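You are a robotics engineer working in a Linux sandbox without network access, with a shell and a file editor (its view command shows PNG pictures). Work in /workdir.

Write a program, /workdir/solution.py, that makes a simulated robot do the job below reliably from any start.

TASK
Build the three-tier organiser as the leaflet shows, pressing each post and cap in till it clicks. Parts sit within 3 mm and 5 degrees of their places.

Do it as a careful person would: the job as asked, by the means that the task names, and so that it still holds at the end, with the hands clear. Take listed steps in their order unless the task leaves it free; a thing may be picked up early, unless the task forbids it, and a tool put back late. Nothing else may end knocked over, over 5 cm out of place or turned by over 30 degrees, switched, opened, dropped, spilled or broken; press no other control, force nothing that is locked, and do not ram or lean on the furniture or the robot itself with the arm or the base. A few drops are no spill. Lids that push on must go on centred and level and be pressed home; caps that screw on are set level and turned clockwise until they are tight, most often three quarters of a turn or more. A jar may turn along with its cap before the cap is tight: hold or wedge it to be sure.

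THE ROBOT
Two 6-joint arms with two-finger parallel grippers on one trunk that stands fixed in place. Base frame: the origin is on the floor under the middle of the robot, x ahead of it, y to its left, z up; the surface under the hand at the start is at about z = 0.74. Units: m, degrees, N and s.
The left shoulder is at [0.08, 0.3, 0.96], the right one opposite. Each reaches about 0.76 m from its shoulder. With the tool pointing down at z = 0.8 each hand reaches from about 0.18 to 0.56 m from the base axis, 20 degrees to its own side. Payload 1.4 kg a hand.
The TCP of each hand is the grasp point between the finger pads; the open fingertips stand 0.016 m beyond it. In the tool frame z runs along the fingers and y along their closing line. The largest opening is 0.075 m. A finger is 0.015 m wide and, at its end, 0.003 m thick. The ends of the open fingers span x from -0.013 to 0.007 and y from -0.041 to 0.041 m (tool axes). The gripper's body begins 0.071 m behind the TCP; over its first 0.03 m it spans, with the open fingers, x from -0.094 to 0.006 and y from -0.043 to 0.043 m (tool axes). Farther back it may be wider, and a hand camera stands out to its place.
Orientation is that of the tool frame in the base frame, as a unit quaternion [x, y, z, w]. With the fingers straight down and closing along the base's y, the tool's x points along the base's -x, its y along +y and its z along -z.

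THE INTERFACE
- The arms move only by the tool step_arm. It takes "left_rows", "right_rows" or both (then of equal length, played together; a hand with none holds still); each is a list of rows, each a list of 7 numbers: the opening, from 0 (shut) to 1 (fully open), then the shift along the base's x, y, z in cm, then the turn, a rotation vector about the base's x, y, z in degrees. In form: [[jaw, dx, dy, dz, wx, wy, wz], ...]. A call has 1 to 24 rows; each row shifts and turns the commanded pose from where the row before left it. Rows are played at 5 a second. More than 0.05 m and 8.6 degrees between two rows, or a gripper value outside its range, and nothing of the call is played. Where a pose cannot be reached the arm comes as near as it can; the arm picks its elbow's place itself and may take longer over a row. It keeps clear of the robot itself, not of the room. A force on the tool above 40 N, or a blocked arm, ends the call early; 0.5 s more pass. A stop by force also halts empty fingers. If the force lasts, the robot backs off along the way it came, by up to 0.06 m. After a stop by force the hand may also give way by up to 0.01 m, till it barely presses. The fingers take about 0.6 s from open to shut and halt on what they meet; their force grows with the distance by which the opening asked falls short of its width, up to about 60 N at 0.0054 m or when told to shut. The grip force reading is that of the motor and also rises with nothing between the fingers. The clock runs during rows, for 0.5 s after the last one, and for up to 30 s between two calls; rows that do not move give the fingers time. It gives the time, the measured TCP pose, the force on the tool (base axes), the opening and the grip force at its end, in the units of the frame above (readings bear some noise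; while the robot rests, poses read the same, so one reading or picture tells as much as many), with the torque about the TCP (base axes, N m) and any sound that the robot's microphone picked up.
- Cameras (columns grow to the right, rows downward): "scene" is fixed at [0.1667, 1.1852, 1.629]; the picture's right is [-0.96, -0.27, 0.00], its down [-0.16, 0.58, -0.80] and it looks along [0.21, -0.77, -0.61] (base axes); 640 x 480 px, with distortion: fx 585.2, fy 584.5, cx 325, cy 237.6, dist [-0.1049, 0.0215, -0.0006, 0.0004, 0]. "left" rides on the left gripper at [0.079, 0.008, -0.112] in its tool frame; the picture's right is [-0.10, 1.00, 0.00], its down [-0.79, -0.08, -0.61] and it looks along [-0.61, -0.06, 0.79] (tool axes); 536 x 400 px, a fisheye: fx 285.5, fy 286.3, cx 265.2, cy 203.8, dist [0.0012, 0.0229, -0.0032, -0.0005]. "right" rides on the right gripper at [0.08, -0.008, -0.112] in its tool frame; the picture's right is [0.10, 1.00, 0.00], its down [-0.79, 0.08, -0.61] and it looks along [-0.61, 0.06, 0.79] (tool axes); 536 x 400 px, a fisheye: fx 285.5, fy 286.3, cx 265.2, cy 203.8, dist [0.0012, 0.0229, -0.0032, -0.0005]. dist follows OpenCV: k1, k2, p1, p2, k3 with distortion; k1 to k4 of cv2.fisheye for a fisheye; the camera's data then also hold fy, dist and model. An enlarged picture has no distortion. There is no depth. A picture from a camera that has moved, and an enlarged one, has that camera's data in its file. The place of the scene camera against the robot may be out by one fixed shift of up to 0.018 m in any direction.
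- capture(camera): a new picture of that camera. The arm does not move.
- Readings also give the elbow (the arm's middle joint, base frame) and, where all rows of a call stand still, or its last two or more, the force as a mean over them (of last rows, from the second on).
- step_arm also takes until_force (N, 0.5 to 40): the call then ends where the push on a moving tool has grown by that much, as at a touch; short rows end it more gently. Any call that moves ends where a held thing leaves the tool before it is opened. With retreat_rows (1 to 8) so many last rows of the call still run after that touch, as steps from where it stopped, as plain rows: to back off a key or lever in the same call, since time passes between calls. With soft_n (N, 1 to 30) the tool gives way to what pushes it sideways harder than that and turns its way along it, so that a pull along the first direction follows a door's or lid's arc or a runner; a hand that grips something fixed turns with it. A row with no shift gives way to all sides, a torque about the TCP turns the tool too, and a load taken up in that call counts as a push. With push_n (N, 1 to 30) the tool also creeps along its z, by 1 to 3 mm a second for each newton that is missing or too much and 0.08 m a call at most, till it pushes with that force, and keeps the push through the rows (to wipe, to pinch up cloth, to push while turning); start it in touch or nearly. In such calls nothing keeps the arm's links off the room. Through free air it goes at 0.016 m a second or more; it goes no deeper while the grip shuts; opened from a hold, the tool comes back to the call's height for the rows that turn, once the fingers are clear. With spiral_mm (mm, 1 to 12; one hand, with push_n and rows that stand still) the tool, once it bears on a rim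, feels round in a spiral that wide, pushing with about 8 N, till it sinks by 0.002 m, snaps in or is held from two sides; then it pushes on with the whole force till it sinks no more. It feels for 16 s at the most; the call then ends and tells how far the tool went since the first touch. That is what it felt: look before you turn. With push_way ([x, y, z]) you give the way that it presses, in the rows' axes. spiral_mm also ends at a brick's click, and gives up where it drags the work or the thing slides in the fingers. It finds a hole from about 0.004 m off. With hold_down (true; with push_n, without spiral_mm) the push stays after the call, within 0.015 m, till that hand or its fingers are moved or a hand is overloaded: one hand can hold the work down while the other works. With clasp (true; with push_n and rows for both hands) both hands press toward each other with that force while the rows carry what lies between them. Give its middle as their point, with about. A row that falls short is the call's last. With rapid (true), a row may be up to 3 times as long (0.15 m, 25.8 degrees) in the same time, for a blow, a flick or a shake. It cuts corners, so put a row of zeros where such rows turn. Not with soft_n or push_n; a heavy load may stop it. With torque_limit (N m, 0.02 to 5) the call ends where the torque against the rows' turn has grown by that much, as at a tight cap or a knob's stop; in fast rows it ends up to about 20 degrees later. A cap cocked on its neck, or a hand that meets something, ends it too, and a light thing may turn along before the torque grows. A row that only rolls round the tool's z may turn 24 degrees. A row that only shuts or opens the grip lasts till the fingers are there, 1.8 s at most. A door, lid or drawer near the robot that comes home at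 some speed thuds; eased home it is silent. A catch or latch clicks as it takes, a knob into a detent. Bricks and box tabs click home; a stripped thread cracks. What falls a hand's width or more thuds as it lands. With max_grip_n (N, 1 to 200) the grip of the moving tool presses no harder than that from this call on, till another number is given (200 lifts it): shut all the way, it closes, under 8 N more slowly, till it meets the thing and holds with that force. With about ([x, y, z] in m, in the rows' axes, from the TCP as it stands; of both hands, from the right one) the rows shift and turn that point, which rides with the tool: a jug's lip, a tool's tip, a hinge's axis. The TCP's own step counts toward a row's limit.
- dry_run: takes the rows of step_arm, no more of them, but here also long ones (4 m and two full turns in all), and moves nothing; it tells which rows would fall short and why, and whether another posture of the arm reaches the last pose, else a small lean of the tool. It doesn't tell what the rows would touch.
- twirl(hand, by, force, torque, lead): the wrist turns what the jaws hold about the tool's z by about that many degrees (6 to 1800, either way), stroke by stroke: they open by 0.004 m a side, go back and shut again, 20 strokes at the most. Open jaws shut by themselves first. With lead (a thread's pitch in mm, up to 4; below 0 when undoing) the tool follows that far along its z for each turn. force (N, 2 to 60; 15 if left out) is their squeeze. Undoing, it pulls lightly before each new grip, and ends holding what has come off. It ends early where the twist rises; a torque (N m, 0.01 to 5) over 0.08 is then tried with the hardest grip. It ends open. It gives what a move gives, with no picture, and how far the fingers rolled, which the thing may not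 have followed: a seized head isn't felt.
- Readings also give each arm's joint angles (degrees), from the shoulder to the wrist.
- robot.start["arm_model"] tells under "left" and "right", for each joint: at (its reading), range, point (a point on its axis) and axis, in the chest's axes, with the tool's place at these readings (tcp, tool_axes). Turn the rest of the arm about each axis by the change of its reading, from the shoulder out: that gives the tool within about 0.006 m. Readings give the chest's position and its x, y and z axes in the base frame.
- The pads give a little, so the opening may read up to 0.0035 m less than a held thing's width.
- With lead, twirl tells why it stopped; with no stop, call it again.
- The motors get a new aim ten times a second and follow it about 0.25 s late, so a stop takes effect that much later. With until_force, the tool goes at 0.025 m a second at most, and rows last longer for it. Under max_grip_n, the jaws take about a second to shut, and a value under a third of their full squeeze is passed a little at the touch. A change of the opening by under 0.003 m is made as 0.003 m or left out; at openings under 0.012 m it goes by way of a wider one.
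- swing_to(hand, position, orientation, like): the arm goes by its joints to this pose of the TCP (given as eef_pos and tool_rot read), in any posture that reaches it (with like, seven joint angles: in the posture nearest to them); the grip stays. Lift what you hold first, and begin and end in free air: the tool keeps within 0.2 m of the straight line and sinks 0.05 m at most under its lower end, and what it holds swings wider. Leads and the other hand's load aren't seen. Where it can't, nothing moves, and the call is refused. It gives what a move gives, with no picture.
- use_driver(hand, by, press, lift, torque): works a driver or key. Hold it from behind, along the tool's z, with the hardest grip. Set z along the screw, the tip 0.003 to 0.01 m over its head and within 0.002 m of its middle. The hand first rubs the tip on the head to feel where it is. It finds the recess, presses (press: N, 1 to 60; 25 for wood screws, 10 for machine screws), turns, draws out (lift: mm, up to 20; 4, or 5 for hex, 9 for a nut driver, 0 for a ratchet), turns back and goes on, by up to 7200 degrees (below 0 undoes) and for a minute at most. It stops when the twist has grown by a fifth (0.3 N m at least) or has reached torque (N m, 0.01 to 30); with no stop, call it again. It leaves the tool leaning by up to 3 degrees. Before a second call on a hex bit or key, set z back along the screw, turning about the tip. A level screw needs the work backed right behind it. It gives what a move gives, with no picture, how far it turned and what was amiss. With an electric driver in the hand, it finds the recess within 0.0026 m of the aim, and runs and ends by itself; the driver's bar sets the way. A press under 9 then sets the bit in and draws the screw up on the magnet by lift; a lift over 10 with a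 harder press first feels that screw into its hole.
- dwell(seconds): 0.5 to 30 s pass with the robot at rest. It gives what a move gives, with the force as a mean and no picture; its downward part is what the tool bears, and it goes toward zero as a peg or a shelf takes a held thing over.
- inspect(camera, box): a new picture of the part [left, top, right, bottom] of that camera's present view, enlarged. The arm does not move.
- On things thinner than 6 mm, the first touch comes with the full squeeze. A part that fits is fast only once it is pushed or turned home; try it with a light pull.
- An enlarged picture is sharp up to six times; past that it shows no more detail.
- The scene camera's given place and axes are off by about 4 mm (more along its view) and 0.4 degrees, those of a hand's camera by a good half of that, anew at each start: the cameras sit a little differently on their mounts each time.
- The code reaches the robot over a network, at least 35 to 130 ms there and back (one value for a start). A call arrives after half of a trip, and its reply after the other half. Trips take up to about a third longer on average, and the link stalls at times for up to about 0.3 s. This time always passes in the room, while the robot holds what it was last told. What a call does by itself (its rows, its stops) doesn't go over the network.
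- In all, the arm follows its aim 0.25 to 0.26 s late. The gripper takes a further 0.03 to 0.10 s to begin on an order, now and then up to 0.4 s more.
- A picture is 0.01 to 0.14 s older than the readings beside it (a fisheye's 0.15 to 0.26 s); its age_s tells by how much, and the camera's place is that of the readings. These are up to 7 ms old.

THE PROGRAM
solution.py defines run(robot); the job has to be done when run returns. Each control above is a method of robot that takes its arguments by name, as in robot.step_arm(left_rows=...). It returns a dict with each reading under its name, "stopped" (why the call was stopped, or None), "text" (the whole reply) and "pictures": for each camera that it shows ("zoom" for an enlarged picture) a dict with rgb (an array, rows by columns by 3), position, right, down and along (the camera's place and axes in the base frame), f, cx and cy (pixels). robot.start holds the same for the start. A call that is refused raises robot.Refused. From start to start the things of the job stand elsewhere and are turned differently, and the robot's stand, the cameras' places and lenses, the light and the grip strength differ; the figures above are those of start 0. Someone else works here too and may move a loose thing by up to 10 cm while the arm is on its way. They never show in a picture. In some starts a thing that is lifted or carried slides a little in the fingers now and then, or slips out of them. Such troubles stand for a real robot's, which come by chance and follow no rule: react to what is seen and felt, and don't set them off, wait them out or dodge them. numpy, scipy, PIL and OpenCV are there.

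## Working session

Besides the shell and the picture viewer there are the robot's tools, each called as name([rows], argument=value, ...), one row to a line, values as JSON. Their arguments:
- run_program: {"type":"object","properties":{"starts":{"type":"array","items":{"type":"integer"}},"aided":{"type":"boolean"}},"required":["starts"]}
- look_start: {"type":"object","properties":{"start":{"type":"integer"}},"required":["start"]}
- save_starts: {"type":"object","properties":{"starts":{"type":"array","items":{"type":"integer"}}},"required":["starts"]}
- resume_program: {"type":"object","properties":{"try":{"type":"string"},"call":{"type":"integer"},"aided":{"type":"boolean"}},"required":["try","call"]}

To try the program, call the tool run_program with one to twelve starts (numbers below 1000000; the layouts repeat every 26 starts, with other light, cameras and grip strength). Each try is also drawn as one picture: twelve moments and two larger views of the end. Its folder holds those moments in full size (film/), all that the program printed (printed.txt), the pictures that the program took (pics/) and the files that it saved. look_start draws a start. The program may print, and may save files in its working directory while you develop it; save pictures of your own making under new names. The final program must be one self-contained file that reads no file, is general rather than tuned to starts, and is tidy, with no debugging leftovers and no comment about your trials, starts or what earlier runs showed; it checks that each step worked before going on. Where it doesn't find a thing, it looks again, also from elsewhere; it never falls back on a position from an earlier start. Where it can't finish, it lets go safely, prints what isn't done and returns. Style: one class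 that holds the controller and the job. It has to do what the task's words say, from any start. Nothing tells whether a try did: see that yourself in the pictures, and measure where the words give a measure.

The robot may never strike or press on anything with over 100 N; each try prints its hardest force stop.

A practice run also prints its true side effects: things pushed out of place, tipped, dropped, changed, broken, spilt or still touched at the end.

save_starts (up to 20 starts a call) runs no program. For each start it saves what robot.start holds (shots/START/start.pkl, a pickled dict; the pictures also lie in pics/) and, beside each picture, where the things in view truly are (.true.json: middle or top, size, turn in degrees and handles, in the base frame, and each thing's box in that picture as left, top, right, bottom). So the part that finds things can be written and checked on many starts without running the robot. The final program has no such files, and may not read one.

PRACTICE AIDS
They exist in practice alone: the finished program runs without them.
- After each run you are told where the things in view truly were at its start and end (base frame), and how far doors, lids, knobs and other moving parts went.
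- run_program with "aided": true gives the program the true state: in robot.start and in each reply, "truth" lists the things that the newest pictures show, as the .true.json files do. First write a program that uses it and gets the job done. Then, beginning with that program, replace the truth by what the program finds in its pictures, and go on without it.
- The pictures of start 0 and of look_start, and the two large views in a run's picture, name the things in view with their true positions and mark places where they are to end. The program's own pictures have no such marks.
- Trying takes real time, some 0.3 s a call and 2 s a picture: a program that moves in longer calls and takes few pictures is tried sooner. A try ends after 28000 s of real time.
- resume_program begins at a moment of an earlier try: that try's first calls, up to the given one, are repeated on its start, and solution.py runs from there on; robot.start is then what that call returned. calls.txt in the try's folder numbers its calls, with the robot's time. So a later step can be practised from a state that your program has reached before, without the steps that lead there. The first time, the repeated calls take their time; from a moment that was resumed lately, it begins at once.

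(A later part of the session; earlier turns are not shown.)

```bash
cd /workdir && cat t38.py; echo ------; cat t41.py; echo -----; cat t52.py; echo ----; cat devtail.py; cat x/full.py
```

```text
# collect calibration observations by replay: t38.py RUN:START [until call]
from dev import *
import dev
r=sys.argv[1]; until=int(sys.argv[2])
o=replay(r); obs=[]
ob=Calibration.observe
def observe(self,hand,q,kind,fit,gate=30.0):
    ok=ob(self,hand,q,kind,fit,gate)
    obs.append(dict(n=o.robot.n,hand=hand,q=q.copy(),kind=kind,pose=fit.pose,info=fit.information,score=fit.score,count=fit.count,ok=ok,built=len(o.built),state=self.state.copy()))
    print(o.robot.n,hand,kind,q.round(0),round(fit.score,2),round(fit.count),ok,self.state[self.slots[hand]][:12].round(1),flush=True)
    return ok
Calibration.observe=observe
cap=Organiser.capture
def capture(self,hand):
    if self.robot.n>=until: raise Ended()
    return cap(self,hand)
Organiser.capture=capture
try: o.build()
except Ended as e: print('ended',e.args)
pickle.dump(obs,open(f'x/obs_{r.replace(":","_")}.pkl','wb'))
------
# batch calibration with model variants
from dev import *
from scipy.optimize import least_squares
def chain(hand,q,tw):
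    """flange pose with small six-vector errors before each joint (tw: 6x6)"""
    q=np.radians(q); s=SIDE[hand]; T=frame(None,arm_base(hand))
    for i,(axis,angle,link) in enumerate(((-s*Z,q[0],(0.02,0,0)),(Y,q[1],(0,0,UPPER_ARM)),(Y,q[2]-math.pi/2,(0.245,0,0.06)),(Y,q[3]-math.pi/2,(0,0,-WRIST_LINK)),(s*X,q[4]-math.pi/2,(0,0,0)),(s*Z,q[5],WRIST_IN_TOOL*[1,-1,1]))):
        if tw is not None: T=nudged(T,tw[i])
        T=T@frame(turn(axis*angle))@frame(None,link)
    return T@np.diag([-1,1,-1,1.0])
BLOCKS={'off':[0.7,1,1,2,2,3],'sag':[1e-3,1,1,2,3,2],'base':[0.005]*3+[0.006]*3,'mount':[0.003]*3+[0.005]*3}
def model(hand,o,p,mount):
    q=o['q']; d=p['off']+p['sag']*o['load']
    if 'back' in p: d=d+p['back']*np.tanh(o['load']/0.005)
    if 'sin1' in p: d=d+p['sin1']*np.sin(np.radians(q))+p['cos1']*np.cos(np.radians(q))
    if 'sin2' in p: d=d+p['sin2']*np.sin(np.radians(2*q))+p['cos2']*np.cos(np.radians(2*q))
    if 'gain' in p: d=d+p['gain']*np.radians(q-[0,30,80,40,90,0])
    base=frame(None,arm_base(hand))
    return nudged(base,p['base'])@inverse(base)@chain(hand,q+d,p['tw'].reshape(6,6) if 'tw' in p else None)@nudged(np.eye(4),p['mount'])@mount
def batch(obs,mounts,blocks,show=False):
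    blocks={k:np.array(v,float) for k,v in blocks.items()}
    sig=np.concatenate(list(blocks.values())); n=len(sig)
    def split(x):
        out={};i=0
        for k,v in blocks.items(): out[k]=x[i:i+len(v)]*v; i+=len(v)
        return out
    # tray states: new one whenever the filter's state jumped
    trays=[];last={}
    for o in obs:
        o['load']=Calibration.load(o['hand'],o['q'])[0]
        if 'state' in o: s=o['state'][48+3*TRAYS.index(o['kind']):][:3]
        else: s=trays[last[o['kind']][0]][1]
        k=last.get(o['kind'])
        if k is None or np.linalg.norm(s[:2]-k[1][:2])>0.02 or abs(s[2]-k[1][2])>4 or (o['built']!=k[2] and o['kind']=='cream'):
            link=k[0] if k is not None and np.linalg.norm(s[:2]-k[1][:2])<0.02 and abs(s[2]-k[1][2])<4 else None
            trays.append((o['kind'],s.copy(),link)); idx=len(trays)-1
        else: idx=k[0]
        last[o['kind']]=(idx,s.copy(),o['built']); o['t']=idx
        noise=np.linalg.inv(o['info']+spread(0.02,10))+np.linalg.inv(spread(0.0007,0.2)); o['W']=np.linalg.cholesky(np.linalg.inv(noise)).T; o['ld']=np.linalg.slogdet(noise)[1]
    ts=np.array([0.01,0.01,3.0])
    def each(x,only=None):
        p={'left':split(x[:n]),'right':split(x[n:2*n])}; t=x[2*n:].reshape(-1,3)*ts+[a[1] for a in trays]
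        return [change_between(o['pose'],inverse(model(o['hand'],o,p[o['hand']],mounts[o['hand']]))@tray_on_table(o['kind'],*t[o['t']])) for o in obs],t
    def res(x):
        m,t=each(x)
        r=[o['W']@e for o,e in zip(obs,m)]
        r+=[(t[i]-t[a[2]])/[0.001,0.001,0.4] for i,a in enumerate(trays) if a[2] is not None]
        return np.concatenate(r+[x[:2*n],x[2*n:]*0.2])
    x=np.zeros(2*n+3*len(trays))
    for it in range(3):
        r=res(x); J=np.column_stack([(res(x+1e-4*e)-r)*1e4 for e in np.eye(len(x))]) if it<2 else J
        x=x-np.linalg.solve(J.T@J,J.T@r)
    r=res(x); ev=r@r+np.linalg.slogdet(J.T@J)[1]
    if show:
        for o,e in zip(obs,each(x)[0]): print(o['n'],o['hand'][0],o['kind'][0],o['q'].round(0),(e*[1e3,1e3,1e3,57.3,57.3,57.3]).round(1),round(float(((o['W']@e)**2).sum()),1))
        for h,xx in (('left',x[:n]),('right',x[n:2*n])):
            for k,v in split(xx).items(): print(h,k,(v*(1000 if k in('base','mount','tw') else 1)).round(2))
    return r@r,ev,{h:split(xx) for h,xx in (('left',x[:n]),('right',x[n:2*n]))}
VARIANTS={'now':{},'bigsag':{'sag':[1e-3,3,3,10,15,15]},'back':{'back':[1e-3,.3,.3,1,1,1]},'sin1':{'sin1':[1]*6,'cos1':[1]*6},'sin2':{'sin2':[.5]*6,'cos2':[.5]*6},'gain':{'gain':[1]*6},
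 'tw':{'tw':([0.002]*3+[0.008]*3)*6},'bigoff':{'off':[1.5,2,2,4,4,4]},'bigmount':{'mount':[0.005]*3+[0.02]*3}}
def mounts_of(r):
    return Organiser(Replay(r)).calibration.mounts
if __name__=='__main__':
    obs=[o for o in pickle.load(open(sys.argv[2],'rb')) if o['ok']]; m=mounts_of(sys.argv[1])
    for k in sys.argv[3:] or VARIANTS:
        b=dict(BLOCKS); [b.update(VARIANTS[x]) for x in k.split('+')]
        print(k,np.round(batch(obs,m,b,len(sys.argv)>3)[:2],1),flush=True)
-----
# EM for the calibration's prior mean, observations rescaled to the true tray size
from t41 import *
import t41
from multiprocessing import Pool
MEAN={'off':np.array([0,-0.45,0.8,0,0,0]),'sag':np.array([0,1.9,0.8,3.8,5.6,0]),'base':np.array([0,0,-0.002,0,-0.017,0]),'mount':np.array([-0.001,0,0,0,0,0])}
BLOCKS['off']=[0.7,1,1,2.5,2,3]
m0=t41.model
def one(a):
    s,mean=a
    t41.model=lambda hand,o,p,mount: m0(hand,o,{k:p[k]+mean[k] for k in p},mount)
    obs=[o for o in pickle.load(open(f'x/obs_28_{s}.pkl','rb')) if o['ok'] and not (s==34 and 266<o['n']<486)]
    for o in obs: o['pose']=frame(o['pose'][:3,:3],o['pose'][:3,3]*SC+0.00025*o['pose'][:3,2]*(SC>1))
    return batch(obs,mounts_of(f'28:{s}'),BLOCKS)
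SC=float(sys.argv[1])
np.set_printoptions(precision=2,suppress=True,linewidth=200)
for it in range(4):
    with Pool(2) as p: R=p.map(one,[(s,MEAN) for s in (34,35,31,43,47,51,29,30,33,37,32)])
    print('chi',[round(r[0]) for r in R],'ev',sum(r[1] for r in R))
    for k in MEAN:
        a=np.array([r[2][h][k] for r in R for h in HANDS]); f=1000 if k in('base','mount') else 1
        MEAN[k]=MEAN[k]+1.5*a.mean(0); print(k,MEAN[k]*f,'sd',a.std(0)*f,'left-right',(a[0::2].mean(0)-a[1::2].mean(0))*f,flush=True)
----


# ================= development harness (not part of the final program)
import pickle, os, time, traceback, json
np.set_printoptions(precision=2, suppress=True, linewidth=170)
KIND={'small cream tray':'cream','small green tray':'green','small blue tray':'blue','long post':'long','short post':'short','post cap':'cap','post holder':'holder'}
def note(*a):
    with open('notes.txt','a') as f: print(*a,file=f)
def strip(r):
    r=dict(r); r['pictures']={k:{a:b for a,b in p.items() if a!='rgb'} for k,p in r.get('pictures',{}).items()}; return r
class Recorder:
    def __init__(self, robot, n=0):
        self.robot, self.start, self.Refused, self.n = robot, robot.start, robot.Refused, n
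        self.file=open('log.pkl','wb'); self.truth=robot.start.get('truth'); self.wait=0
        self.put('start',{},robot.start)
    def put(self,name,kw,r):
        s=strip(r)
        for k,p in r.get('pictures',{}).items(): s['pictures'][k]['png']=cv2.imencode('.png',np.ascontiguousarray(p['rgb']),[cv2.IMWRITE_PNG_COMPRESSION,1])[1]
        pickle.dump((self.n,name,kw,s),self.file); self.file.flush()
    def __getattr__(self,name):
        def call(**kw):
            t=time.time(); r=getattr(self.robot,name)(**kw); self.n+=1; self.wait+=time.time()-t
            if r.get('truth'): self.truth=r['truth']
            self.put(name,kw,r); return r
        return call
def checkpoint(o,label):
    if not isinstance(o.robot,Recorder): return
    d={k:v for k,v in o.__dict__.items() if k!='robot'}; d['reading']=strip(d['reading'])
    d['lens']={h:lean(v) for h,v in d['lens'].items()}
    class P(pickle.Pickler):
        def reducer_override(s,obj):
            if type(obj).__name__ in ('Thing','Shape','View','Calibration','Move','Grasp','Friction'): return (dict,({'__cls':type(obj).__name__},),None,None,iter(obj.__dict__.items()))
            return NotImplemented
    with open(f'ck_{o.robot.n:04d}.pkl','wb') as f: P(f).dump(d)
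    note(f'[ck {o.robot.n} t={o.reading["clock"]:.0f}]',label)
def lean(v):
    w=View.__new__(View); w.__dict__={k:x for k,x in v.__dict__.items() if k not in('rgb','tone','usable')}; return w
def revive(x,memo):
    if id(x) in memo: return memo[id(x)]
    if isinstance(x,dict):
        if '__cls' in x:
            c=globals()[x['__cls']]; o=memo[id(x)]=c.__new__(c); o.__dict__={k:revive(v,memo) for k,v in x.items() if k!='__cls'}; return o
        return {k:revive(v,memo) for k,v in x.items()}
    if isinstance(x,(list,tuple)): return type(x)(revive(v,memo) for v in x)
    return x
def restore(o,path):
    raw=pickle.load(open(path,'rb')); o.__dict__.update(dict(slack=0.0,setbacks=[],clicks_owed={})); o.__dict__.update(revive(raw,{}))
    for v in o.lens.values(): v.usable=np.ones((v.height,v.width),np.uint8)
    for t in o.things+[t for t in o.held.values() if t]:
        [t.__dict__.setdefault(k,v) for k,v in Thing(t.kind,None).__dict__.items()]
        if t is not o.base: t.shape=SHAPES[t.kind]
    for h in HANDS:
        if o.held[h]: o.grip[h]=min(GRASPS[o.held[h].kind],key=lambda g:np.abs(g.pose-o.grip[h].pose).max()+abs(g.opening-o.grip[h].opening))
def begin(robot):
    """Organiser, restored from /workdir/resume.txt when this is a resumed try."""
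    if robot.start['clock']>0:
        path=open('/workdir/resume.txt').read().strip(); o=Organiser.__new__(Organiser)
        o.robot=Recorder(robot,int(path[-8:-4])); restore(o,path); o.reading.update({k:v for k,v in robot.start.items() if k!='pictures'}); return o,True
    return Organiser(Recorder(robot)),False
def layout_truth():
    s=int(os.getcwd().split('start')[-1].split('_')[0])%26; out={}
    for c in ('scene','left','right'):
        for t in json.load(open(f'/workdir/shots/{s}/pics/000_{c}.true.json'))['things']: out[(t['name'],tuple(t['centre']))]=t
    return list(out.values())
def compare(o,truth):
    left=list(o.things); line=[]
    for t in truth:
        k=KIND.get(t['name'])
        if not k: continue
        c=np.array(t['centre']); m=min([x for x in left if x.kind==k],key=lambda x:np.linalg.norm(x.middle[:2]-c[:2]),default=None)
        if m is None or np.linalg.norm(m.middle[:2]-c[:2])>0.03: line.append(f'MISSING {k}{c}'); continue
        left.remove(m); e=np.linalg.norm(m.middle[:2]-c[:2])*1000
        ax=spin(Z,t['yaw'])@spin(Y,t['tilt'])
        a=angle_between(ax[:,2],m.pose[:3,2]) if k in LENGTH else abs(wrap(yaw_of(m.pose)-t['yaw'],180))
        line.append(f'{k[0:2]}{e:.0f}'+(f'/ANGLE{a:.0f}' if a>5 else ''))
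    print(' '.join(line),'| extra:',[(x.kind,x.attitude,x.middle[:2].round(2).tolist()) for x in left if x.kind!='holder'])
def status(o,hand,label=''):
    T,pl,ax=arm_chain(hand,o.read_joints(hand)); F=np.array(o.reading[hand+'_force']); M=np.array(o.reading[hand+'_moment'])
    tau=(np.cross(ax[0],T[0,:3,3]-pl[0])@F)+ax[0]@M
    extra=[l for l in o.reading['text'].split('\n') if not l.startswith(('left','right','chest','clock'))]
    note(label,'p',(o.tool(hand)[:3,3]*1000).round(1),'F',F,*extra)
def remark(o):
    extra=[l for l in o.reading['text'].split('\n') if not l.startswith(('left_','right_','left joints','right joints','chest','clock','stops so far')) and l.strip() and 'heard: snap'!=l.strip()]
    if extra: note('REMARK',getattr(o.robot,'n',0),*extra)
def show(o,m):
    if not m: return 'none'
    g=m.grasp; up=inverse(g.pose)[:3,2]
    return f'{"BUILD" if m.building else "shift"} {m.part.kind} {m.hand} cost {m.cost:.1f} beta {np.degrees(np.arctan2(up[0],-up[2])):.0f} pick {o.calibration.solve(m.hand,m.pick[None])[0].round()} place {o.calibration.solve(m.hand,m.place[None])[0].round()}'
def audit(o,hand,part):
    """estimated against true place of the held part, relative to the cream tray (aided runs)"""
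    T=o.robot.__dict__.get('truth')
    if not T: return
    T=T['things'] if isinstance(T,dict) else T
    est=apply(o.tool(hand)@part.pose,(LENGTH.get(part.kind,0.03)/2)*Z)-apply(o.base.pose,0.011*Z)
    c=[t for t in T if KIND.get(t['name'])=='cream']; p=[t for t in T if KIND.get(t['name'])==part.kind]
    if not c or not p: return
    rel=[(np.array(t['centre'])-c[0]['centre'],t) for t in p]; r,t=min(rel,key=lambda x:np.linalg.norm(x[0]-est))
    note('audit true-est',((r-est)*1000).round(1),'tilt',t['tilt'])
def run(robot):
    o,_=begin(robot); t=time.time()
    try: o.run()
    except BaseException: note(traceback.format_exc()); raise
    finally: print('real',round(o.robot.wait),round(time.time()-t),'troubles',open('notes.txt').read().count('TROUBLE'),'missed',open('notes.txt').read().count('MISSED'))
```

```bash
cd /workdir && cmp solution.py old/final_034.py && echo same && wc -l solution.py && python3 -m py_compile solution.py && echo compiles && grep -nE "open\(|pickle|imwrite|truth|np\.load|np\.save" solution.py; grep -n "^class \|^def " solution.py; ls runs | tail -30
```

```text
same
2364 solution.py
compiles
22:def unit(v):
27:def turn(vector):
32:def turn_of(matrix):
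37:def spin(axis, degrees):
41:def frame(rotation=None, position=(0.0, 0.0, 0.0)):
49:def spins(axis, radians):
56:def frames(rotations, positions):
62:def inverse(pose):
66:def apply(pose, points):
70:def shifted(pose, shift):
74:def angle_between(a, b):
78:def aligning(a, b):
87:def apart(a, b):
93:def blend(a, b, share):
98:def nudged(pose, change):
103:def change_between(pose, other):
108:def yaw_of(pose):
112:def wrap(degrees, period=360.0):
129:def arm_base(hand):
133:def arm_chain(hand, q):
151:def arm_solve(hand, poses):
173:def joint_room(q):
178:def arm_slope(hand, q, point=(0.0, 0.0, 0.0)):
185:def wind_up(hand, q, force, point=(0.0, 0.0, 0.0)):
207:class Shape:
327:def post_shape(length):
337:def cap_shape():
345:def tray_shape(feet):
371:def holder_shape():
385:def chest_shape():
407:def finger_section(z):
415:def gripper_shape(opening):
440:def gripper_balls(hand, opening):
455:def part_balls(kind):
474:class View:
622:def spread(shift, degrees):
628:class Fit:
680:def fit_part(view, shape, expected, prior, reach, others, tries=2):
693:def tray_on_table(kind, x, y, yaw):
697:class Calibration:
807:class Thing:
838:def resting_pose(kind, attitude, x, y, yaw, floor=TABLE):
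852:def likenesses(kind, x, y, yaw):
862:def site_gap(site, points):
868:def resting_prior(pose, shift, yaw, height=0.002, tilt=0.7):
874:def held_prior(pose, shift, degrees):
881:def silhouette(view, shape, pose, grow=0.0):
900:def colour_maps(view, table):
919:class Chart:
975:def fit_tray(view, kind, start, prior, reach, others=(), shape=None):
996:class Grasp:
1005:class Move:
1013:def leaning(lean, point, way, bite):
1026:def post_grasps(kind):
1050:def cap_grasps():
1062:def tray_grasps():
1084:def symmetries(kind):
1090:def outlooks(kind, tools, middle):
1097:def strain(q):
1104:def pressing_cost(hand, q):
1135:class Friction:
1163:class Trouble(Exception):
1169:class Lost(Trouble):
1175:class Organiser:
2363:def run(robot):
034_start2012
034_start2017
034_start2020
034_start2021
034_start2022
034_start2026
034_start2027
034_start2030
035_start3016
035_start3019
035_start3020
035_start3022
035_start3023
035_start3024
035_start3025
035_start3027
035_start3028
035_start3029
035_start3030
035_start3032
036_start3022
036_start3033
036_start3037
036_start3038
036_start3039
036_start3045
036_start3048
036_start3052
036_start3056
036_start3066
```

```bash
cd /workdir && sed -n 1,140p solution.py
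```

```text
"""Builds the three-tier organiser: cream tray, long posts, green tray, short posts, blue tray, caps."""
import contextlib
import copy
import itertools
import math
from functools import lru_cache

import cv2
import numpy as np
from scipy.spatial import cKDTree
from scipy.spatial.transform import Rotation

X, Y, Z = np.eye(3)
HANDS = ("left", "right")
SIDE = {"left": 1.0, "right": -1.0}
OTHER = {"left": "right", "right": "left"}
TABLE = 0.74


# ---------------------------------------------------------------- rigid motions

def unit(v):
    v = np.asarray(v, float)
    return v / (np.linalg.norm(v, axis=-1, keepdims=True) + 1e-12)


def turn(vector):
    """Rotation matrix of a rotation vector in radians."""
    return cv2.Rodrigues(np.asarray(vector, float).reshape(3, 1))[0]


def turn_of(matrix):
    """Rotation vector of a rotation matrix."""
    return Rotation.from_matrix(matrix[:3, :3]).as_rotvec()


def spin(axis, degrees):
    return turn(np.asarray(axis, float) * math.radians(degrees))


def frame(rotation=None, position=(0.0, 0.0, 0.0)):
    out = np.eye(4)
    if rotation is not None:
        out[:3, :3] = rotation
    out[:3, 3] = position
    return out


def spins(axis, radians):
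    """Rotation matrices (n, 3, 3) about one unit axis."""
    cross = np.cross(np.eye(3), axis)
    radians = np.asarray(radians, float)[:, None, None]
    return np.eye(3) + np.sin(radians) * cross + (1 - np.cos(radians)) * (cross @ cross)


def frames(rotations, positions):
    out = np.tile(np.eye(4), (len(rotations), 1, 1))
    out[:, :3, :3], out[:, :3, 3] = rotations, positions
    return out


def inverse(pose):
    return frame(pose[:3, :3].T, -pose[:3, :3].T @ pose[:3, 3])


def apply(pose, points):
    return np.asarray(points, float) @ pose[:3, :3].T + pose[:3, 3]


def shifted(pose, shift):
    return frame(pose[:3, :3], pose[:3, 3] + shift)


def angle_between(a, b):
    return math.degrees(math.acos(float(np.clip(unit(a) @ unit(b), -1.0, 1.0))))


def aligning(a, b):
    """The smallest rotation that takes direction a to direction b."""
    a, b = unit(a), unit(b)
    axis = np.cross(a, b)
    if np.linalg.norm(axis) < 1e-9:
        axis = np.cross(a, X if abs(a[0]) < 0.9 else Y)
    return spin(unit(axis), angle_between(a, b))


def apart(a, b):
    """Distance and angle (degrees) between two poses."""
    return (float(np.linalg.norm(a[:3, 3] - b[:3, 3])),
            math.degrees(np.linalg.norm(turn_of(a[:3, :3] @ b[:3, :3].T))))


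def blend(a, b, share):
    return frame(turn(share * turn_of(b[:3, :3] @ a[:3, :3].T)) @ a[:3, :3],
                 a[:3, 3] + share * (b[:3, 3] - a[:3, 3]))


def nudged(pose, change):
    """The pose shifted and turned along its own axes by a six-vector."""
    return pose @ frame(turn(change[3:]), change[:3])


def change_between(pose, other):
    step = inverse(pose) @ other
    return np.r_[step[:3, 3], turn_of(step)]


def yaw_of(pose):
    return math.degrees(math.atan2(pose[1, 0], pose[0, 0]))


def wrap(degrees, period=360.0):
    return (degrees + period / 2) % period - period / 2


# ---------------------------------------------------------------- arm kinematics
# Joint vectors have six angles in degrees, without the model's idle third joint.

UPPER_ARM, FOREARM, FOREARM_BEND = 0.264, math.hypot(0.245, 0.06), math.atan2(0.06, 0.245)
WRIST_LINK = 0.074
WRIST_IN_TOOL = np.array([-0.044, 0.0, -0.1663])
LOW = np.array([-148.0, -88.0, 24.0, -88.0, 10.0, -118.0])
HIGH = np.array([173.0, 118.0, 155.0, 88.0, 170.0, 118.0])
STIFFNESS = np.array([80.0, 80.0, 80.0, 10.0, 10.0, 10.0])
DEAD_BAND = np.array([0.25, 0.85, 0.38, 0.38, 0.36, 0.34])
JOINT_LEVERS = np.radians([0.45, 0.4, 0.35, 0.25, 0.2, 0.12])


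def arm_base(hand):
    return np.array([0.06, 0.3 * SIDE[hand], 0.96])


def arm_chain(hand, q):
    """Tool poses (n, 4, 4), and the places and axes of the six joints (n, 6, 3), for joint vectors."""
    q = np.radians(np.asarray(q, float).reshape(-1, 6))
    s = SIDE[hand]
    rot, place = np.eye(3), arm_base(hand)
    places, axes = [], []
    for axis, angle, link in ((-s * Z, q[:, 0], (0.02, 0, 0)), (Y, q[:, 1], (0, 0, UPPER_ARM)),
                              (Y, q[:, 2] - math.pi / 2, (0.245, 0, 0.06)),
```

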